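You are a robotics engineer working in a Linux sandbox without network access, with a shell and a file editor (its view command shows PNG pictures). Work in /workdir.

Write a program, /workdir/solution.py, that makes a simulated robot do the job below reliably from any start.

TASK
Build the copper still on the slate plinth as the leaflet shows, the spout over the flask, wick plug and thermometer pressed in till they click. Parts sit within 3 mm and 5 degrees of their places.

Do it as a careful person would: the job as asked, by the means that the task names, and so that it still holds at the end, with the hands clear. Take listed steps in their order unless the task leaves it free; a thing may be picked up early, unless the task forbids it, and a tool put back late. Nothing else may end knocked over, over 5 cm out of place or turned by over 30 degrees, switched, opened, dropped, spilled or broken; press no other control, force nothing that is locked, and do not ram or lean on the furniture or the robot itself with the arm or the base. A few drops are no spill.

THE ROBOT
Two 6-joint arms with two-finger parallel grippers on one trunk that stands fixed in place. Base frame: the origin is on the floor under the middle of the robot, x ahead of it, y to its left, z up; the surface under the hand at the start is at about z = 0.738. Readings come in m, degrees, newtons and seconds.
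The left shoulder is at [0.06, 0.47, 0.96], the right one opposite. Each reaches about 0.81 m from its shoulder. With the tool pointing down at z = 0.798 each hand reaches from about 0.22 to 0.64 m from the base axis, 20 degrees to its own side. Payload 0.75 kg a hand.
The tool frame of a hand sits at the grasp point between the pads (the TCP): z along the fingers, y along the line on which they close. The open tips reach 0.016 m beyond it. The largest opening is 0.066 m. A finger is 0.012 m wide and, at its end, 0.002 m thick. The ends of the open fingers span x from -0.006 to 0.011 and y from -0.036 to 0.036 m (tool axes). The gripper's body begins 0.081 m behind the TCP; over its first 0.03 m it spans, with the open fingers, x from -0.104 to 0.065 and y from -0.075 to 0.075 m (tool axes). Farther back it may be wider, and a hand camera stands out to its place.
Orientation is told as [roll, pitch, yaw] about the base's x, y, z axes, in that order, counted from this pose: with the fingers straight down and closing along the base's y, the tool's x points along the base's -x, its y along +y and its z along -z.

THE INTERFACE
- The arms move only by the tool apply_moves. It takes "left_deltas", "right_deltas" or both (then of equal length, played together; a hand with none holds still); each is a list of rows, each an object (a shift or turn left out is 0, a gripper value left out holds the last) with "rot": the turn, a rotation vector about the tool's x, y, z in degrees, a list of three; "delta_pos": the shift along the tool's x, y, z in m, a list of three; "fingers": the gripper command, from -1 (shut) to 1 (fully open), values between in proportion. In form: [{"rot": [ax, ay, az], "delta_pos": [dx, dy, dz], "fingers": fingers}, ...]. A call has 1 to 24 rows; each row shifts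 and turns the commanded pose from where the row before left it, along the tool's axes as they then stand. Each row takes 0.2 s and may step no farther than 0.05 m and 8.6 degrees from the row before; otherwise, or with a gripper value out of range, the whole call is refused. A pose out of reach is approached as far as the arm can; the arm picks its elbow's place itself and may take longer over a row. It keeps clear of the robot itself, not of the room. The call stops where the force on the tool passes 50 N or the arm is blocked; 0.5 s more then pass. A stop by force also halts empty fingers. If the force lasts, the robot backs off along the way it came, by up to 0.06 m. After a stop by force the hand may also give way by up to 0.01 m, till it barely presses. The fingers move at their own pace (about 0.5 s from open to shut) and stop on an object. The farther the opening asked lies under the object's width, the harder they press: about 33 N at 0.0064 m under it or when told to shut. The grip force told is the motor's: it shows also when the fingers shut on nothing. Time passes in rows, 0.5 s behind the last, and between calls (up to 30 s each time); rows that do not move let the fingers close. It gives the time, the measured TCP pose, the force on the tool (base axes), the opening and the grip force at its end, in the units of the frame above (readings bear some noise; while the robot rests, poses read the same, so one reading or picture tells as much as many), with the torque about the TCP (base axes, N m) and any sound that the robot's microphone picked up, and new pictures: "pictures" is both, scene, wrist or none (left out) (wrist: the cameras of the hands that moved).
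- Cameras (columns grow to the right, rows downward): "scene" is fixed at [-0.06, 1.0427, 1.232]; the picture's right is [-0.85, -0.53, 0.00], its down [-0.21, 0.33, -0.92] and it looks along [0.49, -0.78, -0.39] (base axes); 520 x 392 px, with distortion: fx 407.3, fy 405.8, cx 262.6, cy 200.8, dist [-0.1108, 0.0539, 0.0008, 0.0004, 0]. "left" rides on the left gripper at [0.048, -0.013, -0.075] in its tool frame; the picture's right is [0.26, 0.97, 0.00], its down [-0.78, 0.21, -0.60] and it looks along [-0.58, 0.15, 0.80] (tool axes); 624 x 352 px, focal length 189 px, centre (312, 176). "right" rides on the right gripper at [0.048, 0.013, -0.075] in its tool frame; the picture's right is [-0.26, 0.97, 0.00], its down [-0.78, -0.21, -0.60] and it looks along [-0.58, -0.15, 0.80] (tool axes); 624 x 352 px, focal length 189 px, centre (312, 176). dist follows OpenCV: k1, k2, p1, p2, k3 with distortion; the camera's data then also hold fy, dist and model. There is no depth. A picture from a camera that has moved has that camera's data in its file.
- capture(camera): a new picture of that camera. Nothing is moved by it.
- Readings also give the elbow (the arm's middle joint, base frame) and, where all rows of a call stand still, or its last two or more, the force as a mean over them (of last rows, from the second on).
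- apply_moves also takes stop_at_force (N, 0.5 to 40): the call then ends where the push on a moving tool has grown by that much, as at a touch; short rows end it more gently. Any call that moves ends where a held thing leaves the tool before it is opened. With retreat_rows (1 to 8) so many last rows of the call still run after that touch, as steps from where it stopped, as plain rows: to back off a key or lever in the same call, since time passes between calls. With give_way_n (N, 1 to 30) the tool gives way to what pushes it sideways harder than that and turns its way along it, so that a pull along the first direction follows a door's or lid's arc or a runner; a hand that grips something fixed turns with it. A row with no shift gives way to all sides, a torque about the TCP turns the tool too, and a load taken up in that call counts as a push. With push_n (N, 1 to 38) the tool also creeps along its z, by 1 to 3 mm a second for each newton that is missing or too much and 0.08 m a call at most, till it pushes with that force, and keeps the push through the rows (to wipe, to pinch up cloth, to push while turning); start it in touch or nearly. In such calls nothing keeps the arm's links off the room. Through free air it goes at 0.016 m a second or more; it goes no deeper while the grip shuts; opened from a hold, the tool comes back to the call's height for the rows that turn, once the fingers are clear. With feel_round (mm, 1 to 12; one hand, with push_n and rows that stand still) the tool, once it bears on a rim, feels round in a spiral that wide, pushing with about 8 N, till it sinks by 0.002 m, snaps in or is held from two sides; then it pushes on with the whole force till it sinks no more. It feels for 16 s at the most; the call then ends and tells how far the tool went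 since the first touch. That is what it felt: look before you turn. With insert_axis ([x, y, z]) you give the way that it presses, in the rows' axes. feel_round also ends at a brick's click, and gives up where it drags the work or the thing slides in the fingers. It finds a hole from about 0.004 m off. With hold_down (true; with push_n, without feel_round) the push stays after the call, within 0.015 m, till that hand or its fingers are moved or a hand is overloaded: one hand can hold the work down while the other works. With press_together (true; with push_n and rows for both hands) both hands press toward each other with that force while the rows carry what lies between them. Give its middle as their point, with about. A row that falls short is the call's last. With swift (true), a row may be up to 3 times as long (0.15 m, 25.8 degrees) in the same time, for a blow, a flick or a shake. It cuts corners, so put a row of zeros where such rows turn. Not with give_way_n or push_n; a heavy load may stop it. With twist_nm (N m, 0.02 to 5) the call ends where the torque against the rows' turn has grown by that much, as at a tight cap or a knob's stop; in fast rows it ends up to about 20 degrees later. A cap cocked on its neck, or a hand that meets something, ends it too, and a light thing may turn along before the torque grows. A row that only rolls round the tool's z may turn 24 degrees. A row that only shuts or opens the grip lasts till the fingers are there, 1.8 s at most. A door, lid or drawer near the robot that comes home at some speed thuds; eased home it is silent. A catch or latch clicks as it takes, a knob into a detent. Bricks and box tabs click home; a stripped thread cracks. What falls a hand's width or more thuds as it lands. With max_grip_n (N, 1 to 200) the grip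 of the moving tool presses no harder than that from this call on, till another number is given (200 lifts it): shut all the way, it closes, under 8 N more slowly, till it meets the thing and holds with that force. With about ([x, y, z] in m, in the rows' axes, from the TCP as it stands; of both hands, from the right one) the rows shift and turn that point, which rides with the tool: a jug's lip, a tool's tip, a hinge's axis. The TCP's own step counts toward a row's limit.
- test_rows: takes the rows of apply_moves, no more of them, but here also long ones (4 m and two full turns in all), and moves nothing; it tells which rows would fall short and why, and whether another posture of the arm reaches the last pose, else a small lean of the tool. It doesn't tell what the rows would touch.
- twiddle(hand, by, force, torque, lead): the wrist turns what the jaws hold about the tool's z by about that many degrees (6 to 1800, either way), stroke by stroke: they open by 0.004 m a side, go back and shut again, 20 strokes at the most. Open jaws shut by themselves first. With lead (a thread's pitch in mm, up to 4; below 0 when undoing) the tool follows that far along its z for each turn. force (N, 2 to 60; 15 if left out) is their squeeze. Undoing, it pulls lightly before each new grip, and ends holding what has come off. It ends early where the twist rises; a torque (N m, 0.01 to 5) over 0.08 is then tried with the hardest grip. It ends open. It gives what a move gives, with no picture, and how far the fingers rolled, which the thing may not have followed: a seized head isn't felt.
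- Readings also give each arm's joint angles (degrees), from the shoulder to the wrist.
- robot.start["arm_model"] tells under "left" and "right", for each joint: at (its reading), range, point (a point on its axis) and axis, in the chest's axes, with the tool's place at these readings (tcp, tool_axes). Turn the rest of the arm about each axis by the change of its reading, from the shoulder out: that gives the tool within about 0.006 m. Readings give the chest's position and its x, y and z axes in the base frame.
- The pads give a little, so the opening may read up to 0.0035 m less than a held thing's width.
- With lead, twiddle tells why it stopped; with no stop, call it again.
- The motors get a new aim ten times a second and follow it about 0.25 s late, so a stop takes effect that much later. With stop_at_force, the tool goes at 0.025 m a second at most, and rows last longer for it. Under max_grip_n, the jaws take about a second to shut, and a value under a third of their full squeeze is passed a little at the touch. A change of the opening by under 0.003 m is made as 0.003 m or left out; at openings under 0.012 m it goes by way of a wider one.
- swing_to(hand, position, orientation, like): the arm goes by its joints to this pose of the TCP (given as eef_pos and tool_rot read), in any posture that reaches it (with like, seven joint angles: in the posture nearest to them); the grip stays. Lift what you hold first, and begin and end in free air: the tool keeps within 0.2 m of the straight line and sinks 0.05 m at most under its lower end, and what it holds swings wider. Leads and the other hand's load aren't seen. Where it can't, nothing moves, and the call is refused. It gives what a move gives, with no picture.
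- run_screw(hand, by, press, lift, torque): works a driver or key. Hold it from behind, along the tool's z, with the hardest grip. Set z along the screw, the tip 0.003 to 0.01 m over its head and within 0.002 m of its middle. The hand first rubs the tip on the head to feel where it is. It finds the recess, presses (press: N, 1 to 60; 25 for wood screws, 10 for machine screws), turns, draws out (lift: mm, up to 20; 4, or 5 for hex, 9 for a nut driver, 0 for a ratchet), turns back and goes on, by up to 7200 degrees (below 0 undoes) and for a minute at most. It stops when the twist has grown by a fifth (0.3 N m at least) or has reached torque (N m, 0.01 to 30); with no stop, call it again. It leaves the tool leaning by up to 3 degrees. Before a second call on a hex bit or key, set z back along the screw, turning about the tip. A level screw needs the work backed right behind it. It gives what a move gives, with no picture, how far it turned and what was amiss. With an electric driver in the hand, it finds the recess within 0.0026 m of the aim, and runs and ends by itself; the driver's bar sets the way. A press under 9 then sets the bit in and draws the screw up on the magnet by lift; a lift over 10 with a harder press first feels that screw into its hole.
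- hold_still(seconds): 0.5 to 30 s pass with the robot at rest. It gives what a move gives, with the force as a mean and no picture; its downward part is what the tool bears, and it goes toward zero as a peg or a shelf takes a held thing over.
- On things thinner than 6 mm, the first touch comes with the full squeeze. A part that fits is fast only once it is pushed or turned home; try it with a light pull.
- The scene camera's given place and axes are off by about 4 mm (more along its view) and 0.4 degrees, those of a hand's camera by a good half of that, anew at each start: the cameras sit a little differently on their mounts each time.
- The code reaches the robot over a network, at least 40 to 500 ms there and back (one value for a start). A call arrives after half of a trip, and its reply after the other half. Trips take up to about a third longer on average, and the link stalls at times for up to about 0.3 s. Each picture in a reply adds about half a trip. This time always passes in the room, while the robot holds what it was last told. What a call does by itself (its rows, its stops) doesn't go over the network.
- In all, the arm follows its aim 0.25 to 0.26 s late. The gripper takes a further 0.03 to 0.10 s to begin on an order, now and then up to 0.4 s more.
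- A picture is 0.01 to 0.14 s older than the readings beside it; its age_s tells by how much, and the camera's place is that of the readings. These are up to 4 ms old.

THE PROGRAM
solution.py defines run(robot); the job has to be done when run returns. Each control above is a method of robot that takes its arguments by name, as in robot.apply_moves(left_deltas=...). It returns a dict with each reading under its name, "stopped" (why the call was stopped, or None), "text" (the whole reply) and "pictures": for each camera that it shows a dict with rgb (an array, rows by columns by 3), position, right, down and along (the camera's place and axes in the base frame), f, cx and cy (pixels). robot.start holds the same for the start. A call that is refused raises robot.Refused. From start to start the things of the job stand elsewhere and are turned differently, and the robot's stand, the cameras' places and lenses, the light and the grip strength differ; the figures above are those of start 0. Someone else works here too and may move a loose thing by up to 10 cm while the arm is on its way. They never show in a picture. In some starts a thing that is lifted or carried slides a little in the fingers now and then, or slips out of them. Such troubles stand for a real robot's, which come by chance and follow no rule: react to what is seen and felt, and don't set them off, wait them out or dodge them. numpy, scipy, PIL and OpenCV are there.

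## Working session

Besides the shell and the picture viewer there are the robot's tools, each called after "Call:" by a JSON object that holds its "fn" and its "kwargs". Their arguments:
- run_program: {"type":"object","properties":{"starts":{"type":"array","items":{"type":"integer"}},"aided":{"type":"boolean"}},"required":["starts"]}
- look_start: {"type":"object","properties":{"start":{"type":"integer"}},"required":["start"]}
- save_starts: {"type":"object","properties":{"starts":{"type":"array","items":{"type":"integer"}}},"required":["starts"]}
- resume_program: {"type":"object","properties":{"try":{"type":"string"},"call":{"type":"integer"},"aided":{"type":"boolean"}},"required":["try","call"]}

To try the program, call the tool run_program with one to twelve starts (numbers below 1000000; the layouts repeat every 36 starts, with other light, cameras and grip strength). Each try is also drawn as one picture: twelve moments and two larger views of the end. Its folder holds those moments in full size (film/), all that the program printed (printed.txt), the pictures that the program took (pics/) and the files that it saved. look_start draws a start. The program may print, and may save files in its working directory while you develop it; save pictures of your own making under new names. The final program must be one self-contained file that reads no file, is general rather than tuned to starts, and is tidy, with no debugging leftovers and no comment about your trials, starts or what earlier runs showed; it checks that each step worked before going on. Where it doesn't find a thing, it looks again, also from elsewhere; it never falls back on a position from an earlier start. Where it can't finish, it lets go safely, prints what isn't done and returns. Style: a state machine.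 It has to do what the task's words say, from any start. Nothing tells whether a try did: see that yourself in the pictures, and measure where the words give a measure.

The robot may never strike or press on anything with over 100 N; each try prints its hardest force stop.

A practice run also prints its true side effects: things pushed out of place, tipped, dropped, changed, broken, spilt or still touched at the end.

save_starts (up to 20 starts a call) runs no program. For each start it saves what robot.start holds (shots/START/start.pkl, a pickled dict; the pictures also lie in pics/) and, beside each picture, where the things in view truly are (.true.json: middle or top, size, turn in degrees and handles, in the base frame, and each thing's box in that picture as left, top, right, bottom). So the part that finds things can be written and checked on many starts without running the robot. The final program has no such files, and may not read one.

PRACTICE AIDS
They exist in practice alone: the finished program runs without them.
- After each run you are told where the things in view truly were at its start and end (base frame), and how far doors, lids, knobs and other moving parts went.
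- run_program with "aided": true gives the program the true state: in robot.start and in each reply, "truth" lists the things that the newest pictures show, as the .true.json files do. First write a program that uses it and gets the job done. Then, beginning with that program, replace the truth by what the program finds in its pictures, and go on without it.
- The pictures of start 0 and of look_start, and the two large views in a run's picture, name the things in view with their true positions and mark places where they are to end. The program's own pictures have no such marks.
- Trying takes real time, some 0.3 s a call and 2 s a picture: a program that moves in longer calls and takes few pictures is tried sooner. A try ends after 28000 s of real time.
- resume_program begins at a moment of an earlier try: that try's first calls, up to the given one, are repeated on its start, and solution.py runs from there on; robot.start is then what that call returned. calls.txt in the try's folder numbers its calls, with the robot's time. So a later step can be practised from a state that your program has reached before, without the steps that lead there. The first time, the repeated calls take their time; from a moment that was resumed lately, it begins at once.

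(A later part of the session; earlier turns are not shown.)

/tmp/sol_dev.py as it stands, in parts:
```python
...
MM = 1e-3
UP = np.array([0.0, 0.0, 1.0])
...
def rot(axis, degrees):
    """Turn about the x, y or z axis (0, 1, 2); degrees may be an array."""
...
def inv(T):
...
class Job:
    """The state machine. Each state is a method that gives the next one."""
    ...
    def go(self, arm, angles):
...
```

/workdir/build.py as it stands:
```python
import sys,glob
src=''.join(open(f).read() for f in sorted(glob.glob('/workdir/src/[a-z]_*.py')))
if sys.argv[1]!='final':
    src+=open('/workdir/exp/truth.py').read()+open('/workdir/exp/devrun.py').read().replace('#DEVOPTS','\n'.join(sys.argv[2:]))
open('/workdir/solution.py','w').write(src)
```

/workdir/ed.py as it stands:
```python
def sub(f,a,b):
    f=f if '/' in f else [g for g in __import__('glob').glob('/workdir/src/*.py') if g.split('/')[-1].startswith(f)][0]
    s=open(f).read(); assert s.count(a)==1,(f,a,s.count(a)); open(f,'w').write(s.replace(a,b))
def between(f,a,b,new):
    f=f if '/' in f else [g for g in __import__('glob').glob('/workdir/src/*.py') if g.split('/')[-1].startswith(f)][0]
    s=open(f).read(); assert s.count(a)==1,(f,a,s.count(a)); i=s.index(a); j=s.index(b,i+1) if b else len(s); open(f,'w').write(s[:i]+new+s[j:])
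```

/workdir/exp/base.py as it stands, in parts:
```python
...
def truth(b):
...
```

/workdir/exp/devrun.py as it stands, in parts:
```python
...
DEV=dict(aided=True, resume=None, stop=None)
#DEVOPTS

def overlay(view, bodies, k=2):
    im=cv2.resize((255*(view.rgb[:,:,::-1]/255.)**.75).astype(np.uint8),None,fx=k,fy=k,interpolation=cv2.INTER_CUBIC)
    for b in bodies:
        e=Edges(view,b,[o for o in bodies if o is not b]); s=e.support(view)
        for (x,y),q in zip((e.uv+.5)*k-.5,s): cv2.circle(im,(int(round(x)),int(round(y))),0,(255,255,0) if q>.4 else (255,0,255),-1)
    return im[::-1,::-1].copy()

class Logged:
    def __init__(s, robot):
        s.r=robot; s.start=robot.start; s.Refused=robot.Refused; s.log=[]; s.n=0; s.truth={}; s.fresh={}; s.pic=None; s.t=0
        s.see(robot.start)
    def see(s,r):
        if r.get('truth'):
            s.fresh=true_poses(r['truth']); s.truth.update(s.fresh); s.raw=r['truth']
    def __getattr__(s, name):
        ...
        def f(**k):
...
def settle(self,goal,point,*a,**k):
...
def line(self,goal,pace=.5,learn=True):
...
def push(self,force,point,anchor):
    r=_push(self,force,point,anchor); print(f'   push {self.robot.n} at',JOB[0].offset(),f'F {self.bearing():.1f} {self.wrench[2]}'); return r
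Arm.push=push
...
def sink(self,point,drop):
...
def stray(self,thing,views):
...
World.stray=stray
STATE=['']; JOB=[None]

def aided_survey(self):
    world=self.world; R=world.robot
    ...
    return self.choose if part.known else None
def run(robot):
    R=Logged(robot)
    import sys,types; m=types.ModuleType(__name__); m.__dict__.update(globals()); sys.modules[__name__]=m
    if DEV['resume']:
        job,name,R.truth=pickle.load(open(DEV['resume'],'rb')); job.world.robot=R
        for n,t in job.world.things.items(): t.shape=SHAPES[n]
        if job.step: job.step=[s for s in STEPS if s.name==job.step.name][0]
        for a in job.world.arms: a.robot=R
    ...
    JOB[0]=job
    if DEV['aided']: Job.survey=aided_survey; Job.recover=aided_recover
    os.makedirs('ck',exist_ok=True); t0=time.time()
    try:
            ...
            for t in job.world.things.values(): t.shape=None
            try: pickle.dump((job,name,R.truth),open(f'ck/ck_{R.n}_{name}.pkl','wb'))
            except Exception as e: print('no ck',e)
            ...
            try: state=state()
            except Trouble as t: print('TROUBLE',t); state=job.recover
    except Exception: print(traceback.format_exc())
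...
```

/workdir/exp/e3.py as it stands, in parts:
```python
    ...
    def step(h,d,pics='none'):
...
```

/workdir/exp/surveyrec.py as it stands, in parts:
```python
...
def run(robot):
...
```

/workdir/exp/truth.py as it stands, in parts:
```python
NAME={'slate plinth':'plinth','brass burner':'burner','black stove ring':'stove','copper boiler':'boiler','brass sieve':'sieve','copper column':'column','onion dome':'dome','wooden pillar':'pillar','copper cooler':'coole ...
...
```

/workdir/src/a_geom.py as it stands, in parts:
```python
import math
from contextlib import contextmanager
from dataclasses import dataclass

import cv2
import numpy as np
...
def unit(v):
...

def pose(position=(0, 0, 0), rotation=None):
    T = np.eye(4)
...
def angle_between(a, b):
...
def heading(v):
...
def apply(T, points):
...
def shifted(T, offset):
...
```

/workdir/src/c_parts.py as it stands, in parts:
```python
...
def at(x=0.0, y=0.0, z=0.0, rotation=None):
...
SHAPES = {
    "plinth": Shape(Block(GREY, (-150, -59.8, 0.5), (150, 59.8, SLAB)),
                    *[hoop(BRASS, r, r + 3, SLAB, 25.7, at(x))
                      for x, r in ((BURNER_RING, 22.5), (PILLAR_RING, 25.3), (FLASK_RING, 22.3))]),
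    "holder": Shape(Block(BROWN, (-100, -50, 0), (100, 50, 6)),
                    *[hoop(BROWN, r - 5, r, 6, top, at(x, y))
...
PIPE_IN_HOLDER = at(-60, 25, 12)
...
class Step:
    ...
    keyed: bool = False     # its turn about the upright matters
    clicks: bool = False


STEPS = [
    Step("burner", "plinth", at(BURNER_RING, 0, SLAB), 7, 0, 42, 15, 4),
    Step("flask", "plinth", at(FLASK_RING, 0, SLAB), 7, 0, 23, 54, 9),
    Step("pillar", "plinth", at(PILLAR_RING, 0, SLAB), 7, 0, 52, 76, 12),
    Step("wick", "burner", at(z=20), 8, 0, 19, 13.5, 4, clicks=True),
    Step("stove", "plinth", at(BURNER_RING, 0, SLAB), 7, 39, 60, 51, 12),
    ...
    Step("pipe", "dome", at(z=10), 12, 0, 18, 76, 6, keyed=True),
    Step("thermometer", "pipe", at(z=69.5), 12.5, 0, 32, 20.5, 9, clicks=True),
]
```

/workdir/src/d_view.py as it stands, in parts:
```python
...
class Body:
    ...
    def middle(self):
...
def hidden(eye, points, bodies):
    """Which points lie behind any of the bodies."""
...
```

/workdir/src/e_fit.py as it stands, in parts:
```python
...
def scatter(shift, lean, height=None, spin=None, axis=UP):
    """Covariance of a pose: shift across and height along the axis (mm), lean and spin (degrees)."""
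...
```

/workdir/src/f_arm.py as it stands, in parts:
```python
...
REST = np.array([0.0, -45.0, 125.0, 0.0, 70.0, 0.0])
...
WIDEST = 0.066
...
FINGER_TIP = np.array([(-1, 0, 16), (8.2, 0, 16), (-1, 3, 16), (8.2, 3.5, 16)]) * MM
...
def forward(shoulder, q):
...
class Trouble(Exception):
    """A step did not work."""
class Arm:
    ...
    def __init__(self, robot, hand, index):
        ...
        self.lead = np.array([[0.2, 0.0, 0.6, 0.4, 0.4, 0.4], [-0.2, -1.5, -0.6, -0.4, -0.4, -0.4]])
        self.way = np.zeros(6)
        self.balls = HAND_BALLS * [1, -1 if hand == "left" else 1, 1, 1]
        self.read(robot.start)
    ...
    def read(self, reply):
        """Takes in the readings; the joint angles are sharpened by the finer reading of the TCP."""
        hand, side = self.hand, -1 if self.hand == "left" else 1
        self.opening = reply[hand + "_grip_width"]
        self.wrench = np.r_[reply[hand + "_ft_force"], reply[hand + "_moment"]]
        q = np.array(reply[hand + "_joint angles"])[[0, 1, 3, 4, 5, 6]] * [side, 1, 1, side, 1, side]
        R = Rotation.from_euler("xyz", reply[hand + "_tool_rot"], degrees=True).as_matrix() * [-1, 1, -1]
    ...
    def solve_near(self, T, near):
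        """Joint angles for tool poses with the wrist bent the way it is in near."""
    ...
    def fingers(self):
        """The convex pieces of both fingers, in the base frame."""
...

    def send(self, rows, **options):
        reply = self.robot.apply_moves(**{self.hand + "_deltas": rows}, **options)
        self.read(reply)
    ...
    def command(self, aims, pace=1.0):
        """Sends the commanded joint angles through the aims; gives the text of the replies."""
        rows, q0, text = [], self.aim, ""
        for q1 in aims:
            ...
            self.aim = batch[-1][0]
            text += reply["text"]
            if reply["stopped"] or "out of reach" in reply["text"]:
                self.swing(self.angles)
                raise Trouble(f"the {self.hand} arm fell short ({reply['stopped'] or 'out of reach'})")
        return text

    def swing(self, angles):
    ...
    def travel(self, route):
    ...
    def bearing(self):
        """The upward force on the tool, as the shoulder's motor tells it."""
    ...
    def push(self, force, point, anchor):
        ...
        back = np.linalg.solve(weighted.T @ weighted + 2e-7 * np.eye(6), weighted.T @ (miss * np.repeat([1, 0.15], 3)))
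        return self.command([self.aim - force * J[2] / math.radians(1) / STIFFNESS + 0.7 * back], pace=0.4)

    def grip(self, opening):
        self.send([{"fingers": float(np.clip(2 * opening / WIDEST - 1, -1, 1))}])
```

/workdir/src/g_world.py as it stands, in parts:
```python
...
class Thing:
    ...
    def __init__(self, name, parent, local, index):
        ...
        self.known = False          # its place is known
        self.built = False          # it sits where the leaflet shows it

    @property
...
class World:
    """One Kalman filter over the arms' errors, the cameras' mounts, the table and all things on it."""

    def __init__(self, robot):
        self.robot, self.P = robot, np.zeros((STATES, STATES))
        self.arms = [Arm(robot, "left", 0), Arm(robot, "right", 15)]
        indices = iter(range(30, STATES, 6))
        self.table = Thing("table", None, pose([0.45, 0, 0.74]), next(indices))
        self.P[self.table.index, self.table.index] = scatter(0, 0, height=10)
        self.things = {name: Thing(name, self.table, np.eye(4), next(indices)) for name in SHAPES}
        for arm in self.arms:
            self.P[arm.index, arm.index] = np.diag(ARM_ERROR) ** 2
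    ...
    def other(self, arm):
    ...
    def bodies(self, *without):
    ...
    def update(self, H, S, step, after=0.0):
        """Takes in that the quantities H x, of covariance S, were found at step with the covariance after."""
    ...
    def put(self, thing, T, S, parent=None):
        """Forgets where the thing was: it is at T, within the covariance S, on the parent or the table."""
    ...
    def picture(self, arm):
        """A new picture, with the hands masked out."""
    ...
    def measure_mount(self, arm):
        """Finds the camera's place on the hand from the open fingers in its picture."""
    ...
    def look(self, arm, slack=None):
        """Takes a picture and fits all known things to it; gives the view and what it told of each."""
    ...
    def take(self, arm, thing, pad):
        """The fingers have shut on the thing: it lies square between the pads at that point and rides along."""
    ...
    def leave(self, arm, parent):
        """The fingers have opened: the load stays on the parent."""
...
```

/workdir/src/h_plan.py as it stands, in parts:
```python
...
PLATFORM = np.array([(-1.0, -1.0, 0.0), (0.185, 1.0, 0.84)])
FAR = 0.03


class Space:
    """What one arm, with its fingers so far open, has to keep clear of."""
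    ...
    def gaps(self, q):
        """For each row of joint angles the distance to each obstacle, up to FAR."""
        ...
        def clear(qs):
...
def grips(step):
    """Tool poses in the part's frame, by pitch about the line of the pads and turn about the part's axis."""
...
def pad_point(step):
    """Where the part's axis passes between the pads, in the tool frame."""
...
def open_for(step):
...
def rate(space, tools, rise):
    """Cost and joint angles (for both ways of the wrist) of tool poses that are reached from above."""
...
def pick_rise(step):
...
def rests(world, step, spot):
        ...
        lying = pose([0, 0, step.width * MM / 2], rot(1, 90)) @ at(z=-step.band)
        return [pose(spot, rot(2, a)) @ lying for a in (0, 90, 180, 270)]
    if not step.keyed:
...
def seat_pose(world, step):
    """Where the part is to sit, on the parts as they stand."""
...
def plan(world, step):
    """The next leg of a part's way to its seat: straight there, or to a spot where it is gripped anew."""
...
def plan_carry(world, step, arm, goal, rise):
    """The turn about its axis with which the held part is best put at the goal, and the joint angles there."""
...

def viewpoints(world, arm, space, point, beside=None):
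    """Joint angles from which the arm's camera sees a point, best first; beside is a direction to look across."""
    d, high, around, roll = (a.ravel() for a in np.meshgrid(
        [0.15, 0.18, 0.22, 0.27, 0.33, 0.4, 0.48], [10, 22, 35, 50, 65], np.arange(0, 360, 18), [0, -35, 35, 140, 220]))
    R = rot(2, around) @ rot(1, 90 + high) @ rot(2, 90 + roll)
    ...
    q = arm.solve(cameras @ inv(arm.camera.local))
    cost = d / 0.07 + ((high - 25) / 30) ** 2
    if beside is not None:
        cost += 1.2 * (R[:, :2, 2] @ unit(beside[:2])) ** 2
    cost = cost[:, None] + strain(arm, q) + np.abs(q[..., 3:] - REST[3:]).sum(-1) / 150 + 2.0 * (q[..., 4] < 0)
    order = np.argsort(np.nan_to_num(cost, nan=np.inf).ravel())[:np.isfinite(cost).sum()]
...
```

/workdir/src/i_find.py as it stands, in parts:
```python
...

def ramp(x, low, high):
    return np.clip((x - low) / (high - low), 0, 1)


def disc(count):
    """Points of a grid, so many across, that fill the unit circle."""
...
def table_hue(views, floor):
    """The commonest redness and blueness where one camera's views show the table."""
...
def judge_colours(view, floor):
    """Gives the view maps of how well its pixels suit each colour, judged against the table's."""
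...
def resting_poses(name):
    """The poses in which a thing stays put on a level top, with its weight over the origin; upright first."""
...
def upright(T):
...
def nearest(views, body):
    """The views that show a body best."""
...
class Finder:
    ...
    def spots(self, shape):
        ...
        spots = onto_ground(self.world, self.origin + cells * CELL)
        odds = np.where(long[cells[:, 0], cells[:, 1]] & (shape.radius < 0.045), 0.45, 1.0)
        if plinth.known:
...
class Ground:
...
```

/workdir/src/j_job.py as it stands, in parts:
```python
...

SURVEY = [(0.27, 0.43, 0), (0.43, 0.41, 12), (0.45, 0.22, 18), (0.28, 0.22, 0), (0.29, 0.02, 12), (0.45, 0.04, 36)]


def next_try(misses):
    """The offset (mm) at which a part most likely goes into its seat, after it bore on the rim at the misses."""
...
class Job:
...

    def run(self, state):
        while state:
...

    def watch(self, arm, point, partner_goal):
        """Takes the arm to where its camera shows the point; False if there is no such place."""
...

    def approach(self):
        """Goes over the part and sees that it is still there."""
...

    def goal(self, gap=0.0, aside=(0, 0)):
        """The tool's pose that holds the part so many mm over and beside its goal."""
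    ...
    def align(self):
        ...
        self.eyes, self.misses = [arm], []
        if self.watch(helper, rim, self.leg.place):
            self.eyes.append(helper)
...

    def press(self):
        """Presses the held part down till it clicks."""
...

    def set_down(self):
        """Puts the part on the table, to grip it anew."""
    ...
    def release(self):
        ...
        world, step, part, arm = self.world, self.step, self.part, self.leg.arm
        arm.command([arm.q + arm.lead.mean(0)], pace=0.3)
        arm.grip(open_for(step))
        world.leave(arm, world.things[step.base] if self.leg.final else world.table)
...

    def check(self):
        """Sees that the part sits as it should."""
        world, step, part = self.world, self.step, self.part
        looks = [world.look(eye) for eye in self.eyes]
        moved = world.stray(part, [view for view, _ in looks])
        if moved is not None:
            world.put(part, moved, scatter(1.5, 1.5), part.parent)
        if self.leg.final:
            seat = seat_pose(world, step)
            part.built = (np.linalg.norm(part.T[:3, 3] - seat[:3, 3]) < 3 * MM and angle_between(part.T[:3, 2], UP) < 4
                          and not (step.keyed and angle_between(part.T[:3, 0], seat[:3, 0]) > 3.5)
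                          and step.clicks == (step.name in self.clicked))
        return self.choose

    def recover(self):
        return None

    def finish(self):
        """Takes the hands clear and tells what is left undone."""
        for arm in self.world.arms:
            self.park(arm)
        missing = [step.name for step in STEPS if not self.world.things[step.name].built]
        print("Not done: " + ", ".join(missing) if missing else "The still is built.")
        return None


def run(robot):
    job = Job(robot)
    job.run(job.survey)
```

```bash
cd /workdir && cat > /tmp/e.py <<'EOF'
from ed import *
sub('i','(shape.radius < 0.045), 0.45, 1.0)','(shape.radius < 0.02), 0.45, 1.0)')
sub('f','''        self.way = np.zeros(6)
        self.balls''','''        self.way, self.snaps = np.zeros(6), 0
        self.balls''')
sub('f','''        self.opening = reply[hand + "_grip_width"]
''','''        self.opening = reply[hand + "_grip_width"]
        self.snaps += any(sound in str(reply.get("heard")) for sound in ("snap", "click"))
''')
sub('f','''    def send(self, rows, **options):
        reply = self.robot.apply_moves(**{self.hand + "_deltas": rows}, **options)''','''    def send(self, rows):
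        reply = self.robot.apply_moves(**{self.hand + "_deltas": rows})''')
sub('f','''through the aims; gives the text of the replies."""
        rows, q0, text = [], self.aim, ""''','''through the aims."""
        rows, q0 = [], self.aim''')
sub('f','''            text += reply["text"]
''','')
sub('f','''        return text
''','')
sub('f','''        return self.command([self.aim - force''','''        self.command([self.aim - force''')
sub('h','''def viewpoints(world, arm, space, point, beside=None):
    """Joint angles from which the arm's camera sees a point, best first; beside is a direction to look across."""
    d, high, around, roll = (a.ravel() for a in np.meshgrid(
        [0.15, 0.18, 0.22, 0.27, 0.33, 0.4, 0.48], [10, 22, 35, 50, 65], np.arange(0, 360, 18), [0, -35, 35, 140, 220]))''',
'''def viewpoints(space, point, slant, others):
    """Joint angles and places from which an arm's camera sees a point, best first.

    It should look down by about slant, and another way than from the other places."""
    arm = space.arm
    d, high, around, roll = (a.ravel() for a in np.meshgrid(
        [0.15, 0.18, 0.22, 0.27, 0.33, 0.4, 0.48], [10, 22, 35, 50, 65, 78], np.arange(0, 360, 18), [0, -35, 35, 90, -90, 140, 220]))''')
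sub('h','''    cost = d / 0.07 + ((high - 25) / 30) ** 2
    if beside is not None:
        cost += 1.2 * (R[:, :2, 2] @ unit(beside[:2])) ** 2
''','''    cost = d / 0.07 + ((high - slant) / 30) ** 2
    for eye in others:
        alike = R[:, :, 2] @ unit(point - eye)
        cost += 1.2 * (R[:, :2, 2] @ unit((point - eye)[:2])) ** 2 + 3.0 * ramp(alike, 0.8, 1.0)
''')
sub('i','''def ramp(x, low, high):
    return np.clip((x - low) / (high - low), 0, 1)


''','')
sub('a','''def pose(position''','''def ramp(x, low, high):
    return np.clip((x - low) / (high - low), 0, 1)


def pose(position''')
sub('h','''        return [pose(spot, rot(2, a)) @ lying for a in (0, 90, 180, 270)]''','''        return [pose(spot)] + [pose(spot, rot(2, a)) @ lying for a in (0, 90, 180, 270)]''')

between('j','SURVEY = ','def next_try','''# Where the left hand takes pictures of the table (x, y, lean); the right hand's places are their mirror images.
SURVEY = [(0.27, 0.42, 0), (0.40, 0.42, 0), (0.53, 0.40, 10), (0.53, 0.20, 15), (0.50, 0.03, 28), (0.38, 0.02, 12),
          (0.39, 0.20, 0), (0.27, 0.16, 0)]
PLAINEST_FIRST = ["plinth", "boiler", "cooler", "coil", "pillar", "dome", "column", "burner", "holder", "pipe", "sieve",
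                  "stove", "flask", "thermometer", "wick"]
SURE = 0.41         # the support from which a find counts


''')
between('j','    def __init__(self, robot):','    def run(self','''    def __init__(self, robot):
        self.world = World(robot)
        self.step = self.leg = self.spin = self.lead = None
        self.views, self.inspected, self.anchored, self.surveys = [], [], [], 0
        self.eyes, self.misses, self.snaps, self.clicked = [], [], 0, set()
        self.attempts, self.troubles = {step.name: 0 for step in STEPS}, 0

''')
between('j','    def watch(self','    def approach(self','''    def go_to_any(self, space, choices):
        """Takes the arm to the first of the joint angles to which there is a way; False if there is none."""
        for q in islice(choices, 12):
            try:
                route = space.route(q)
            except Trouble:
                continue
            space.arm.travel(route)
            return True
        return False

    def watch(self, space, point, slant, others):
        """Takes the arm to where its camera shows the point; False if there is no such place."""
        screens = [b for b in space.bodies if b.shape.distance(apply(inv(b.T), point[None]), 1.0)[0] > 0.035]

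        def shows(eye):
            aside = unit(np.cross(UP, point - eye)) * 0.015
            return (not hidden(eye, point + np.array([-aside, 0 * aside, aside]), screens).any() and
                    (cdist(np.linspace(eye, point, 20)[:17], space.partner[:, :3]) - space.partner[:, 3]).min() > 0.004)

        return self.go_to_any(space, (q for q, eye in islice(viewpoints(space, point, slant, others), 150) if shows(eye)))

    # The states that find things.

    def begin(self):
        """Measures the cameras' mounts and takes the arms to rest."""
        for arm in self.world.arms:
            arm.grip(WIDEST)
            measured = self.world.measure_mount(arm)
            self.park(arm)
            if not measured:
                self.world.measure_mount(arm)
        return self.survey

    def survey(self):
        """Takes pictures from all over the table; after a search in vain, with the hands turned another way."""
        world, swivel = self.world, (15, 80, -50)[self.surveys % 3]
        self.views, self.inspected, self.surveys = [], [], self.surveys + 1
        for arm, side in zip(world.arms, (1, -1)):
            self.park(world.other(arm))
            arm.grip(WIDEST)
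            for x, y, lean in SURVEY:
                spot, space = np.array([x, side * y, world.floor + 0.225]), self.space(arm)
                away = heading(spot - arm.shoulder)
                T = pose(spot, rot(2, away) @ rot(1, 180 - lean) @ rot(2, away + side * swivel))
                choices = arm.solve_near(np.array([shifted(T, rise * UP) for rise in (0, 0.06, 0.12)]), REST)
                if self.go_to_any(space, (q for q in choices if np.isfinite(q).all() and space.gaps(q[None]).min() >= FAR)):
                    self.views.append(world.picture(arm))
            self.park(arm)
        return self.calibrate

    def calibrate(self):
        """Ties each arm to the plinth, which tells how far it is off its readings."""
        world = self.world
        for arm in world.arms[::-1] * 2:
            views = [view for view in self.views if view.arm is arm]
            if arm not in self.anchored:
                arm.hue = table_hue(views, world.floor)
            for view in views:
                judge_colours(view, world.floor)
            if arm not in self.anchored and anchor(world, views):
                self.anchored.append(arm)
        return self.review if len(self.anchored) == 2 else self.survey if self.surveys < 6 else self.finish

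    def review(self):
        """Forgets the things that the pictures don't show where they were."""
        for thing in self.world.review(self.views):
            thing.known = False
        return self.search

    def homes(self, thing):
        """The poses that a thing has when it sits in another, each with that other."""
        things = self.world.things
        homes = [(seat_pose(self.world, step), things[step.base]) for step in STEPS
                 if step.name == thing.name and self.attempts[step.name]]
        if thing.name == "pipe":
            homes.append((things["holder"].T @ PIPE_IN_HOLDER, things["holder"]))
        return [(T, base) for T, base in homes if base.known]

    def was_inspected(self, body):
        return any(np.linalg.norm(body.middle - spot) < 0.025 for spot in self.inspected)

    def locate(self, finder, thing):
        """Takes in where the thing is, if the views show that for sure; else gives the finds worth a closer look."""
        world = self.world
        for T, base in self.homes(thing):
            body = thing.body.at(T)
            if support(body, nearest(self.views, body), world.bodies(thing)) > 0.33:
                world.put(thing, T, scatter(1, 0.7), base)
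                return []
        rests, finds = resting_poses(thing.name), []
        for ways in (rests,) if thing.shape.radius < 0.025 else (rests[:1], rests[1:] * (self.surveys > 1 or thing.moved)):
            finds = sorted(finds + finder.finds(thing, ways), key=lambda find: -find.merit)
            for find in finds:
                close = self.was_inspected(find.body)
                if close:
                    find.body, find.support = orient(world, find.body, ways or rests[:1], nearest(self.views, find.body))
                rivals = [other.merit for other in finds if np.linalg.norm(other.body.middle - find.body.middle) > 0.02]
                plain = upright(find.body.T) and thing.name != "wick" and find.merit > 1.3 * max(rivals, default=0)
                if find.support > SURE and (close or plain):
                    world.put(thing, find.body.T, scatter(3, 0.1, 0.2, 3) if upright(find.body.T) else scatter(2, 3, 0.7, 6))
                    thing.built = False
                    return []
        return [find for find in finds if find.merit > 0.1 and not self.was_inspected(find.body)]

    def search(self):
        """Looks in the pictures for all things whose place is not known."""
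        world, leads = self.world, []
        missing = [world.things[name] for name in PLAINEST_FIRST if not world.things[name].known]
        finder = Finder(world, self.views)
        for thing in missing:
            leads += self.locate(finder, thing)
        if any(thing.known for thing in missing):
            world.review(self.views)
            return self.search
        world.ground = Ground(finder)
        if leads and len(self.inspected) < 5:
            self.lead = max(leads, key=lambda find: find.merit * find.body.shape.radius ** 0.3).body
            return self.inspect
        self.views = []
        return self.choose

    def inspect(self):
        """Takes close pictures of a place where a thing may be."""
        world, spot, eyes = self.world, self.lead.middle, []
        arm = min(world.arms, key=lambda each: np.linalg.norm(each.shoulder - spot))
        self.inspected.append(spot)
        self.park(world.other(arm))
        space = self.space(arm)
        space.floor += max(thing.shape.high[2] for thing in world.things.values() if not thing.known)
        while len(eyes) < 3 and self.watch(space, spot, 62, eyes):
            self.views.append(world.look(arm)[0])
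            judge_colours(self.views[-1], world.floor)
            eyes.append(arm.camera.T[:3, 3])
        return self.search

    # The states that build.

    def choose(self):
        """Picks the next step of the leaflet and plans the part's way."""
        things = self.world.things
        self.step = next((step for step in STEPS if not (things[step.name].built and things[step.name].known)), None)
        if self.step is None or self.attempts[self.step.name] > 9:
            return self.finish
        if not (self.part.known and things["plinth"].known):
            return self.survey if self.surveys < 4 else self.finish
        self.surveys = 0
        self.attempts[self.step.name] += 1
        self.leg = plan(self.world, self.step)
        return self.approach

''')
sub('j','''        if self.watch(helper, rim, self.leg.place):''','''        helper.grip(WIDEST)
        if self.watch(self.space(helper, self.leg.place), rim, 25, [arm.camera.T[:3, 3]]):''')
sub('a','''from dataclasses import dataclass
''','''from dataclasses import dataclass
from itertools import islice
''')
sub('g','''        self.built = False          # it sits where the leaflet shows it
''','''        self.moved = False          # a hand has been at it
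        self.built = False          # it sits where the leaflet shows it
''')
EOF
PYTHONPATH=. python /tmp/e.py; grep -n "STOPPED" -B25 -A6 runs/016_start5/printed.txt | cut -c1-220; grep -n "press wick" -A22 runs/016_start9/printed.txt | head -60 | cut -c1-200;  grep -n "press thermo" -A22 runs/014_start18/printed.txt | head -40 | cut -c1-200
```

```text
125-   settle 2x [ 0.5 -0.9  0.1] [-0.2  0.2  0. ]
126-lift wick call 191 t=252 real=200
127-   look 193 r 0.2s wick(0.59,83,1) burn(0.42,75,0) | err vs plin [-18.5   8.2   0.5] tilt 90.7/[90]
128-carry wick call 193 t=254 real=202
129-   travel r 3 -> [  70.   53.   53.    1.   75. -110.] off [-0.3 -0.5 -0.1 -1.1  0.2  0.4]
130-   look 197 r 0.1s wick(0.58,86,0) | err vs burn [-3.2 -8.   2.9] tilt 89.1/[88]
131-set_down wick call 197 t=262 real=208
132-   settle 3x [-0.3 -0.7 -0.4] [-0.3 -0.1 -0.1]
133-   sink 205 True 0.8,2.2,4.9(F-2.8) 2.3,1.1,2.6(o0.02 F2.0) 2.3,0.8,0.6(o0.08 F1.8) 2.4,1.7,0.4(o0.31 F6.8) 2.3,1.3,0.4(o0.57 F7.8)
134-release wick call 205 t=272 real=214
135-check wick call 208 t=277 real=217
136-   look 209 r 0.1s wick(0.45,107,7) | err vs burn [-14.7 -14.7   2.5] tilt 91.4/[90]
137-   true seat [   2.4 -273.8  -11. ] model [ 0.  0. 20.] vs plinth [   3.8 -273.9  -30.5] est [  19.1 -286.1  -28.7]
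138-choose wick call 209 t=277 real=217
139-approach wick call 209 t=277 real=217 left final=True cost=5.1 q=[-51.  52.  72. -28.  81. -41.]
140-   travel r 1 -> [ -2. -47. 126.   2.  69.  -2.] off [-1.9 -1.8  1.2  2.  -0.6 -1.7]
141-   travel l 1 -> [-52.  47.  73. -27.  85. -43.] off [-1.  -0.1  0.1  0.8  0.1 -0.5]
142-   look 213 l 0.1s wick(0.47,92,1) | err vs plin [-14.3 -13.4   1.4] tilt 91.7/[90]
143-grasp wick call 213 t=288 real=223
144-   look 215 l 0.1s wick(0.47,102,1) | err vs plin [-14.3 -13.5   1.1] tilt 91.0/[90]
145-   settle 2x [0.3 0.2 0.3] [-0.7 -0.2  0.2]
146-   settle 2x [-0.3  0.5  0.1] [ 0.2  0.1 -0.5]
147-lift wick call 221 t=298 real=228
148-   look 223 l 0.1s wick(0.46,81,3) | err vs plin [-14.7 -13.2  -0. ] tilt 91.2/[91]
149-carry wick call 223 t=301 real=231
150:  STOPPED 224 stopped in row 6 (left hand): the held thing left the tool; the commanded pose is now the measured one []
151-TROUBLE the left arm fell short (stopped in row 6 (left hand): the held thing left the tool; the commanded pose is now the measured one)
152-recover wick call 225 t=304 real=233
153-   opening 0.0 load wick
154-   travel l 1 -> [ -0. -46. 125.  -0.  70.   0.] off [-0.3 -1.3  0.4 -0.1 -0.2  0.1]
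155-   travel l 1 -> [-45.  -8.  98.  -0.  71.  -0.] off [-0.2  0.7  0.1 -0.   0.3 -0.4]
156-   look 230 l 0.1s burn(0.38,74,0) | err vs burn [  -1.5 -124.1   24.2] tilt 61.5/[90]
184:press wick call 284 t=322 real=257
185-   push 285 at [ 1.4 -0.2  3.8] F 10.0 10.2
186-   push 286 at [ 1.2 -0.2  2.8] F 13.1 13.3
187-   push 287 at [ 1.2 -0.1  2.6] F 15.7 15.4
188-   push 288 at [ 1.2 -0.   2.4] F 18.1 18.3
189-   push 289 at [1.2 0.1 2.3] F 21.8 21.4
190-   push 290 at [1.2 0.3 2.2] F 24.8 25.1
191-   push 291 at [1.1 0.3 2.1] F 25.5 26.0
192-   push 292 at [1.1 0.4 2. ] F 27.6 27.1
193-   push 293 at [1.  0.4 2. ] F 30.6 30.5
194-   push 294 at [1.  0.4 2. ] F 34.6 34.9
195-   push 295 at [0.8 0.5 1.9] F 35.2 34.8
196-   push 296 at [0.7 0.5 1.8] F 37.9 37.3
197-   push 297 at [0.6 0.5 1.8] F 38.5 37.7
198-   push 298 at [0.6 0.6 1.7] F 42.2 41.0
199-retry wick call 298 t=333 real=274
200-   look 300 r 0.2s burn(0.09,197,10) wick(0.43,72,0) | err vs burn [ 1.  -1.9 11.2] tilt 0.9/[3]
201-   look 301 l 0.1s burn(0.1,123,2) | err vs burn [ 1.  -1.9 11.2] tilt 0.9/[2]
202-insert wick call 301 t=336 real=279
203-   look 304 r 0.2s burn(0.19,190,5) wick(0.46,74,0) | err vs burn [ 2.3 -0.9  6.6] tilt 0.9/[3]
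204-   look 305 l 0.1s burn(0.2,108,6) pipe(0.28,54,2) | err vs burn [ 2.3 -0.9  6.6] tilt 0.9/[3]
205-   settle 3x [-0.1 -0.2  0.1] [-0.1 -0.4  0.3]
206-   sink 315 True 0.3,0.8,11.9(F-3.4) 0.6,1.3,12.7(o0.35 F-0.1) -0.2,-0.3,7.1(o0.02 F0.4) 0.0,-1.0,4.7(o0.01 F0.1) -0.4,-1.4,3.7(o0.22 F1.2) -0.3,-1.4,2.4(o0.27 F2.8) -0.3,-1.2,2.1(o0.42 F4.0) -0.4
207:press wick call 315 t=349 real=294
208-   push 316 at [-0.4 -1.1  2.1] F 9.4 10.2
209-   push 317 at [-0.4 -1.   2. ] F 12.2 12.9
210-   push 318 at [-0.4 -1.   2. ] F 15.5 16.0
211-   push 319 at [-0.4 -0.8  1.9] F 17.8 18.0
212-   push 320 at [-0.4 -0.7  1.8] F 21.6 21.7
213-   push 321 at [-0.3 -0.6  1.7] F 25.0 24.4
214-   push 322 at [-0.3 -0.6  1.4] F 29.3 29.4
215-   push 323 at [-0.4 -0.6  1.4] F 30.3 30.4
216-   push 324 at [-0.5 -0.5  1.4] F 33.8 33.3
217-   push 325 at [-0.6 -0.5  1.4] F 34.3 34.1
218-   push 326 at [-0.7 -0.3  1.4] F 34.5 34.5
219-   push 327 at [-0.7 -0.3  1.3] F 38.6 38.4
220-   push 328 at [-0.8 -0.2  1.3] F 38.7 38.5
221-   push 329 at [-0.9 -0.2  1.2] F 41.9 40.9
222-   push 330 at [-0.9 -0.4  1.3] F 44.6 44.0
223-retry wick call 330 t=361 real=311
224-   look 332 r 0.2s burn(0.1,207,2) wick(0.48,76,0) | err vs burn [ 0.4 -0.7 13.9] tilt 0.4/[3]
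225-   look 333 l 0.1s burn(0.13,128,4) | err vs burn [ 0.4 -0.7 14.9] tilt 0.4/[3]
226-insert wick call 333 t=364 real=316
227-   look 336 r 0.2s burn(0.22,191,9) wick(0.48,76,0) | err vs burn [1.7 0.1 7. ] tilt 0.7/[3]
228-   look 337 l 0.1s burn(0.16,107,5) | err vs burn [1.7 0.1 7. ] tilt 0.7/[3]
229-   settle 5x [0.5 0.7 0.8] [ 0.6 -0.5 -0. ]
--
231:press wick call 348 t=377 real=330
232-   push 349 at [-0.3 -1.4  2.1] F 6.7 7.4
233-   push 350 at [-0.1 -1.3  2. ] F 11.5 11.6
234-   push 351 at [-0.2 -1.2  2. ] F 13.2 14.2
235-   push 352 at [-0.2 -1.2  1.9] F 17.4 17.3
236-   push 353 at [-0.2 -1.   1.9] F 20.0 19.3
237-   push 354 at [-0.2 -1.   1.8] F 23.3 22.2
238-   push 355 at [-0.2 -1.   1.7] F 27.0 26.8
239-   push 356 at [-0.3 -0.9  1.7] F 27.8 27.2
240-   push 357 at [-0.4 -0.7  1.6] F 31.6 30.1
241-   push 358 at [-0.4 -0.8  1.6] F 33.6 32.8
242-   push 359 at [-0.6 -0.5  1.6] F 35.0 33.8
243-   push 360 at [-0.6 -0.3  1.5] F 39.7 37.1
691:press thermometer call 888 t=1221 real=1150
692-   push 889 [0.4 0.3 0.1] [-0.2  0.1 -0. ] lead [-0.1 -0.3 -0.2  0.1  0.5  0.1] tau [ 0.4  2.2  2.5 -0.   1.3 -0. ] F [3.4 3.4 4.4]
693-   push 890 [2.  1.6 0.1] [ 0.  -0.3 -0.1] lead [-0.   0.3 -0.2 -0.2  0.4  0.2] tau [-0.3  0.2 -0.4 -0.  -0.4  0. ] F [-2.2 -1.9 -0.4]
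694-   push 891 [ 2.5  3.  -0.2] [ 0.4 -0.5 -0. ] lead [-0.   1.  -0.1 -0.3  0.1  0.1] tau [-0.2  1.6  1.2 -0.2  0.3  0. ] F [0.3 0.7 3. ]
695-   push 892 [1.5 2.2 1.3] [ 0.4 -0.3  0. ] lead [ 0.   1.4 -0.1 -0.3  0.2  0.1] tau [ 0.1  4.1  2.1 -0.2  0.  -0. ] F [-1.5 -2.2  6.7]
696-   push 893 [0.3 1.4 4.3] [ 0.5 -0.4  0.1] lead [ 0.   1.6  0.1 -0.4  0.3  0. ] tau [-0.5  4.6  2.7 -0.3  0.3  0. ] F [-1.5 -0.4  8. ]
697-   push 894 [-0.   1.2  4.5] [ 0.5 -0.3  0.1] lead [ 0.1  1.8  0.7 -0.3  0.1 -0. ] tau [-0.2  7.2  4.5 -0.4  0.7  0. ] F [-0.7 -0.5 12.5]
698-   push 895 [-0.6  0.5  5.4] [ 0.4 -0.1  0.1] lead [ 0.1  2.1  1.1 -0.2  0.2 -0.1] tau [-0.5 10.1  6.2 -0.6  1.  -0. ] F [-1.8 -0.9 17.1]
699-   push 896 [-0.4  0.7  5.8] [ 0.3 -0.1  0.1] lead [ 0.1  2.4  1.5 -0.2  0.3 -0.2] tau [ 0.7 12.   8.2 -0.3  1.9  0. ] F [ 2.2  0.9 21.3]
700-   push 897 [-0.1  0.5  6.6] [ 0.3 -0.1 -0.1] lead [ 0.1  2.7  1.9 -0.3  0.3 -0.1] tau [ 0.6 12.4  8.  -0.3  1.7  0. ] F [ 0.7 -0.8 21.2]
701-  SOUND 898 ['heard: snap']
702-   push 898 [-0.4  0.6 10.3] [ 0.5 -0.2 -0.1] lead [ 0.1  2.8  2.  -0.3  0.6  0.1] tau [ 0.5 14.8 10.3 -0.5  2.5  0. ] F [ 3.   2.3 26.5]
703-   push 899 [-0.4  0.6 10.3] [ 0.3 -0.1 -0.1] lead [ 0.1  3.1  2.5 -0.3  0.6  0.1] tau [ 0.1 17.9 12.8 -0.6  3.4  0.1] F [ 4.2  4.9 32.2]
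704-   push 900 [-0.4  0.6 10.4] [ 0.3 -0.1 -0. ] lead [ 0.2  3.5  2.8 -0.4  0.7  0.2] tau [ 0.5 18.8 13.2 -0.5  3.4  0.1] F [ 3.8  3.5 33.4]
705-   push 901 [-0.5  0.5 10.5] [0. 0. 0.] lead [ 0.2  4.   2.9 -0.5  1.1  0.2] tau [ 0.7 22.5 16.5 -0.7  4.7  0.1] F [ 6.9  6.7 40.5]
706-release thermometer call 901 t=1236 real=1197
707-check thermometer call 904 t=1241 real=1208
708-   look 905 r 0.1s ther(np.float64(0.47),93,6) pipe(np.float64(0.51),106,7) | err vs pipe [ 0.2  1.  -1.7] tilt 0.3/[1]
709-   look 906 l 0.2s coil(np.float64(0.15),53,0) ther(np.float64(0.44),58,9) pipe(np.float64(0.46),46,3) | err vs pipe [ 0.2  0.6 -1.1] tilt 0.2/[1]
710-   true seat [ 0.5  0.  69.5] model [ 0.   0.  68.1]
711-choose thermometer call 906 t=1241 real=1210
712-finish  call 906 t=1241 real=1210
713-   travel l 1 -> [ -1. -45. 125.  -2.  71.   1.] off [-0.6 -0.3 -0.3 -1.6  0.6  1.2]
```

```bash
cd /workdir && cat > /tmp/e.py <<'EOF'
from ed import *
sub('a','from contextlib import contextmanager\nfrom dataclasses import dataclass\n','from contextlib import contextmanager, suppress\nfrom dataclasses import dataclass, replace\n')
sub('j','''        self.eyes, self.misses, self.snaps, self.clicked = [], [], 0, set()
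''','''        self.eyes, self.misses = [], []
''')
between('j','    def approach(self):','    def goal(self','''    def see_part(self, arm, slack=None):
        """Looks at the part, which may have moved within the slack."""
        if not self.world.look(arm, {self.part: slack})[1].get(self.part):
            raise Trouble(f"the {self.part.name} is not where it was")

    def seated(self):
        step, T, seat = self.step, self.part.T, seat_pose(self.world, self.step)
        off = (T[:3, 3] - seat[:3, 3]) / MM
        return (math.hypot(*off[:2]) < 2.8 and abs(off[2]) < (step.depth - 1.5 if step.clicks else 2.8) and
                angle_between(T[:3, 2], UP) < 4 + 6 * step.clicks and (not step.keyed or angle_between(T[:3, 0], seat[:3, 0]) < 3.5))

    def approach(self):
        """Goes over the part and sees that it is still there."""
        world, part, arm = self.world, self.part, self.leg.arm
        self.park(world.other(arm))
        arm.grip(open_for(self.step))
        planned, self.eyes = part.body.middle, [arm]
        self.go(arm, arm.solve_near(shifted(part.T @ self.leg.grip, pick_rise(self.step) * UP), self.leg.pick))
        self.see_part(arm, scatter(8, 1, 0.3, 10))
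        return self.grasp if np.linalg.norm(part.body.middle - planned) < 0.008 else self.choose

    def grasp(self):
        """Brings the open fingers down round the part and shuts them."""
        world, step, part, arm = self.world, self.step, self.part, self.leg.arm
        pad, near = pad_point(step), (pick_rise(step) - 0.016) * UP
        arm.line(shifted(part.T @ self.leg.grip, near))
        self.see_part(arm)
        arm.settle(shifted(part.T @ self.leg.grip, near), pad, 0.8, 2.0, 1.2)
        part.moved = True
        arm.line(shifted(part.T @ self.leg.grip, 0.002 * UP), pace=0.3)
        arm.settle(part.T @ self.leg.grip, pad, 1.0, 0.9, 1.0)
        arm.grip(0.0)
        if not -5.5 < arm.opening / MM - step.width < 2.5:
            raise Trouble(f"the fingers missed the {part.name}")
        world.take(arm, part, pad)
        for each in world.arms:
            each.snaps = 0
        return self.lift

    def lift(self):
        """Lifts the part and sees how it sits in the fingers."""
        arm = self.leg.arm
        arm.line(shifted(arm.T, pick_rise(self.step) * UP))
        self.world.look(arm)
        return self.carry

''')
between('j','    def press(self):','    def set_down(self','''    def snapped(self):
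        return any(arm.snaps for arm in self.world.arms)

    def press(self):
        """Presses the held plug down till it clicks, or as far as the grip lets it go."""
        arm = self.leg.arm
        anchor, start = arm.T, self.offset()[2]
        for _ in range(16):
            arm.push(3.5, apply(arm.T, self.foot()), anchor)
            gap, force = self.offset()[2], arm.bearing()
            if self.snapped() or force > 34 or gap < -4:
                break
            if force > 14 and gap > max(start - 0.8, self.step.depth - 2.5):
                return self.retry
        return self.release

    def push_home(self):
        """Presses a plug that has not clicked yet from above, with the finger tips."""
        world, step, part = self.world, self.step, self.part
        self.attempts[step.name] += 1
        arm, q = plan_push(world, step)
        R = forward(arm.shoulder, q)[:3, :3]
        tip = FINGER_TIP[0] + (FINGER_TIP[1] - FINGER_TIP[0]) * ramp(R[2, 0], 0.12, -0.12)

        def over(gap):
            return pose(apply(part.T, step.head * MM * UP) + gap * MM * UP - R @ tip, R)

        self.park(world.other(arm))
        self.go(arm, arm.solve_near(over(25), q))
        self.see_part(arm)
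        arm.grip(PUSHING_OPENING)
        arm.line(over(12), pace=0.3)
        arm.settle(over(11), tip, 0.7, 2.0, 1.5)
        arm.line(over(3), pace=0.2)
        arm.settle(over(2.5), tip, 0.8, 1.5, 1.5, learn=False)
        arm.sink(tip, 0.012)
        anchor = arm.T
        for _ in range(18):
            if self.snapped() or arm.bearing() > 41 or np.linalg.norm(arm.T[:2, 3] - anchor[:2, 3]) > 0.005:
                break
            arm.push(3.5, apply(arm.T, tip), anchor)
        arm.relax()
        arm.line(over(25), pace=0.3)
        arm.grip(open_for(step))
        self.eyes = [arm]
        return self.check

''')
sub('j','''        arm.command([arm.q + arm.lead.mean(0)], pace=0.3)
''','''        arm.relax()
''')
sub('f','''    def grip(self, opening):''','''    def relax(self):
        """Takes the push off."""
        self.command([self.q + self.lead.mean(0)], pace=0.3)

    def grip(self, opening):''')
between('j','    def check(self):','\n\ndef run(robot)','''    def check(self):
        """Sees that the part sits as it should."""
        world, step, part = self.world, self.step, self.part
        looks = [world.look(eye) for eye in self.eyes]
        moved = world.stray(part, [view for view, _ in looks])
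        if moved is not None:
            world.put(part, moved, scatter(1.5, 1.5), part.parent)
            looks = [world.look(eye) for eye in self.eyes]
        if not any(seen.get(part) for _, seen in looks) and not self.snapped():
            raise Trouble(f"the {part.name} has not stayed where it was put")
        part.built = self.snapped() if step.clicks else self.seated()
        return self.push_home if not part.built and self.seated() and self.attempts[step.name] < ATTEMPTS else self.choose

    # The states after a mishap, and the last one.

    def recover(self):
        """Frees the hands, to look where things are now."""
        world, self.troubles = self.world, self.troubles + 1
        if self.leg:
            arm, part = self.leg.arm, self.part
            if arm.load and arm.opening > 1.5 * MM and self.troubles < TROUBLES + 5:
                return self.put_aside
            if arm.load:
                world.leave(arm, world.table)
            with suppress(Trouble):
                arm.grip(max(arm.opening, open_for(self.step)))
                self.park(arm)
            part.known, self.leg = False, None
        return self.survey if self.troubles < TROUBLES else self.finish

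    def put_aside(self):
        """Chooses a free spot for the held part, to begin with it afresh."""
        world, step, leg = self.world, self.step, self.leg
        for rest in (T for spot in free_spots(world, step) for T in rests(world, step, spot)):
            with suppress(Trouble):
                plan_carry(world, step, leg.arm, rest, pick_rise(step))
                leg.goal, leg.final = rest, False
                break
        self.park(world.other(leg.arm))
        return self.carry

    def finish(self):
        """Takes the hands clear and tells what is left undone."""
        for arm in self.world.arms * 2:
            with suppress(Trouble):
                self.park(arm)
        things = self.world.things
        missing = [step.name for step in STEPS if not (things[step.name].built and things[step.name].known)]
        print("Not in place: " + ", ".join(missing) if missing else "The still is built.")
        return None
''')
sub('j','''        things = self.world.things
        self.step = next(''','''        things, self.leg = self.world.things, None
        self.step = next(''')
sub('j','self.attempts[self.step.name] > 9:','self.attempts[self.step.name] >= ATTEMPTS or self.troubles >= TROUBLES:')
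sub('j','''SURE = 0.41         # the support from which a find counts
''','''SURE = 0.41         # the support from which a find counts
ATTEMPTS = 10       # with one part
TROUBLES = 15       # in the whole job
''')
sub('c','''    clicks: bool = False
''','''    head: float = 0.0       # of a plug that clicks in: the height at which it is pressed

    @property
    def clicks(self):
        return self.head > 0
''')
sub('c','13.5, 4, clicks=True)','13.5, 4, head=18.6)')
sub('c','20.5, 9, clicks=True)','20.5, 9, head=26.7)')
sub('h','''def viewpoints(''','''def plan_push(world, step):
    """The arm and the joint angles with which the finger tips best press on a plug's head."""
    tools = seat_pose(world, step) @ grips(replace(step, band=step.head + step.depth, reach=0))
    rated = [(arm, *rate(Space(world, arm, PUSHING_OPENING, world.bodies(world.things[step.name])), tools, 0.03))
             for arm in world.arms]
    arm, cost, q = min(rated, key=lambda each: each[1].min())
    if not np.isfinite(cost.min()):
        raise Trouble(f"no hand can press on the {step.name}")
    return arm, q.reshape(-1, 6)[cost.argmin()]


def viewpoints(''')
sub('h','''FAR = 0.03
''','''FAR = 0.03
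PUSHING_OPENING = 0.011
''')
EOF
PYTHONPATH=. python /tmp/e.py; python - <<'EOF'
s=open('/workdir/exp/devrun.py').read()
i=s.index('def aided_survey'); j=s.index('def run(robot):')
s=s[:i]+'''_picture=World.picture
def picture(self,arm):
    v=_picture(self,arm); R=self.robot; v.n=R.n
    if STATE[0]=='survey':
        os.makedirs('sv',exist_ok=True); pickle.dump(dict(n=R.n,hand=arm.hand,q=[a.q for a in self.arms],opening=[a.opening for a in self.arms],pic=dict(R.pic,rgb=cv2.imencode('.png',R.pic['rgb'])[1]),truth=getattr(R,'raw',None)),open(f'sv/{R.n:04d}.pkl','wb'))
    return v
World.picture=picture
def star(W,b):
    R=W.robot
    if b.name not in R.centres or 'plinth' not in R.truth: return ''
    d=np.linalg.norm(apply(W.things['plinth'].T@inv(R.truth['plinth']),R.centres[b.name])-b.middle)
    return f'*{d*1e3:.0f}mm' if d<.03 else ''
def told(W,f): return f'{f.contrast*100:.0f},{f.support*100:.0f}@{f.body.middle[0]*100:.0f},{f.body.middle[1]*100:.0f}t{angle_between(f.body.T[:3,2],UP):.0f}'+star(W,f.body)
FINDS=[]
_finds=Finder.finds
def finds(self,thing,rests):
    r=_finds(self,thing,rests); FINDS.extend(r); return r
Finder.finds=finds
_locate=Job.locate
def locate(self,finder,thing):
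    FINDS.clear(); t0=time.process_time(); r=_locate(self,finder,thing)
    print('   find',thing.name,'YES' if thing.known else 'no',star(self.world,thing.body) if thing.known else '',*[told(self.world,f) for f in FINDS],f'{time.process_time()-t0:.0f}s'); return r
Job.locate=locate
_review=World.review
def review(self,views):
    r=_review(self,views); print('   review',len(views),[t.name for t in r]); return r
World.review=review
'''+s[j:]
s=s.replace("    if DEV['aided']: Job.survey=aided_survey; Job.recover=aided_recover\n","")
s=s.replace("s.pic=None; s.t=0","s.pic=None; s.t=0; s.centres={}")
s=s.replace("s.raw=r['truth']","s.raw=r['truth']; s.centres.update({NAME[t['name']]:t['centre'] for t in s.raw if t['name'] in NAME})")
s=s.replace("#DEVOPTS\n","""#DEVOPTS
import builtins
_OUT=[]
def print(*a,**k):
    if not _OUT: _OUT.append(open('dev.txt','w',buffering=1))
    builtins.print(*a,file=_OUT[0],**k)
    if str(a[0]).startswith(('TROUBLE','Not in','The still','Traceback')): builtins.print(*[str(x)[-400:] for x in a])
""")
s=s.replace("try: pickle.dump((job,name,R.truth),open(f'ck/ck_{R.n}_{name}.pkl','wb'))","views,job.views,lead,job.lead,ground,job.world.ground=job.views,[],job.lead,None,job.world.ground,None\n            if ground is not GROUND[0]: GROUND[:]=[ground,os.path.abspath(f'ck/ground_{R.n}.pkl')]; pickle.dump(ground,open(GROUND[1],'wb'))\n            try: pickle.dump((job,name,R.truth,GROUND[1]),open(f'ck/ck_{R.n}_{name}.pkl','wb'))")
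s=s.replace("            for n,t in job.world.things.items(): t.shape=SHAPES[n]\n            job.world.robot=R","            job.views,job.lead,job.world.ground=views,lead,ground\n            for n,t in job.world.things.items(): t.shape=SHAPES[n]\n            job.world.robot=R")
s=s.replace("job,name,R.truth=pickle.load(open(DEV['resume'],'rb')); job.world.robot=R","job,name,R.truth,g=pickle.load(open(DEV['resume'],'rb')); job.world.robot=R; job.world.ground=g and pickle.load(open(os.path.join(os.path.dirname(DEV['resume']),os.path.basename(g)),'rb'))")
s=s.replace("STATE=['']; JOB=[None]","STATE=['']; JOB=[None]; GROUND=[None,None]")
s=s.replace("print('TROUBLE',t)","print('TROUBLE',R.n,name,t)")
s=s.replace("print(f'   push {self.robot.n} at',JOB[0].offset(),","print(f'   push {self.robot.n} at',JOB[0].offset() if self.load else (self.T[:3,3]-anchor[:3,3])*1e3,")
open('/workdir/exp/devrun.py','w').write(s)
EOF
python build.py dev "DEV['stop']=('stove','approach')" && python -c "import solution" && cat > mon.sh <<'EOF'
#!/bin/bash
while true; do echo "$(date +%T) $(free -m | awk 'NR==2{print $3}') $(ps -eo rss,pcpu,comm --sort=-rss | head -8 | tail -7 | tr -s ' \n' ' ')"; sleep 20; done > /tmp/mon.txt
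EOF
chmod +x mon.sh; (setsid ./mon.sh >/dev/null 2>&1 &); echo ok
```

```text
ok
```

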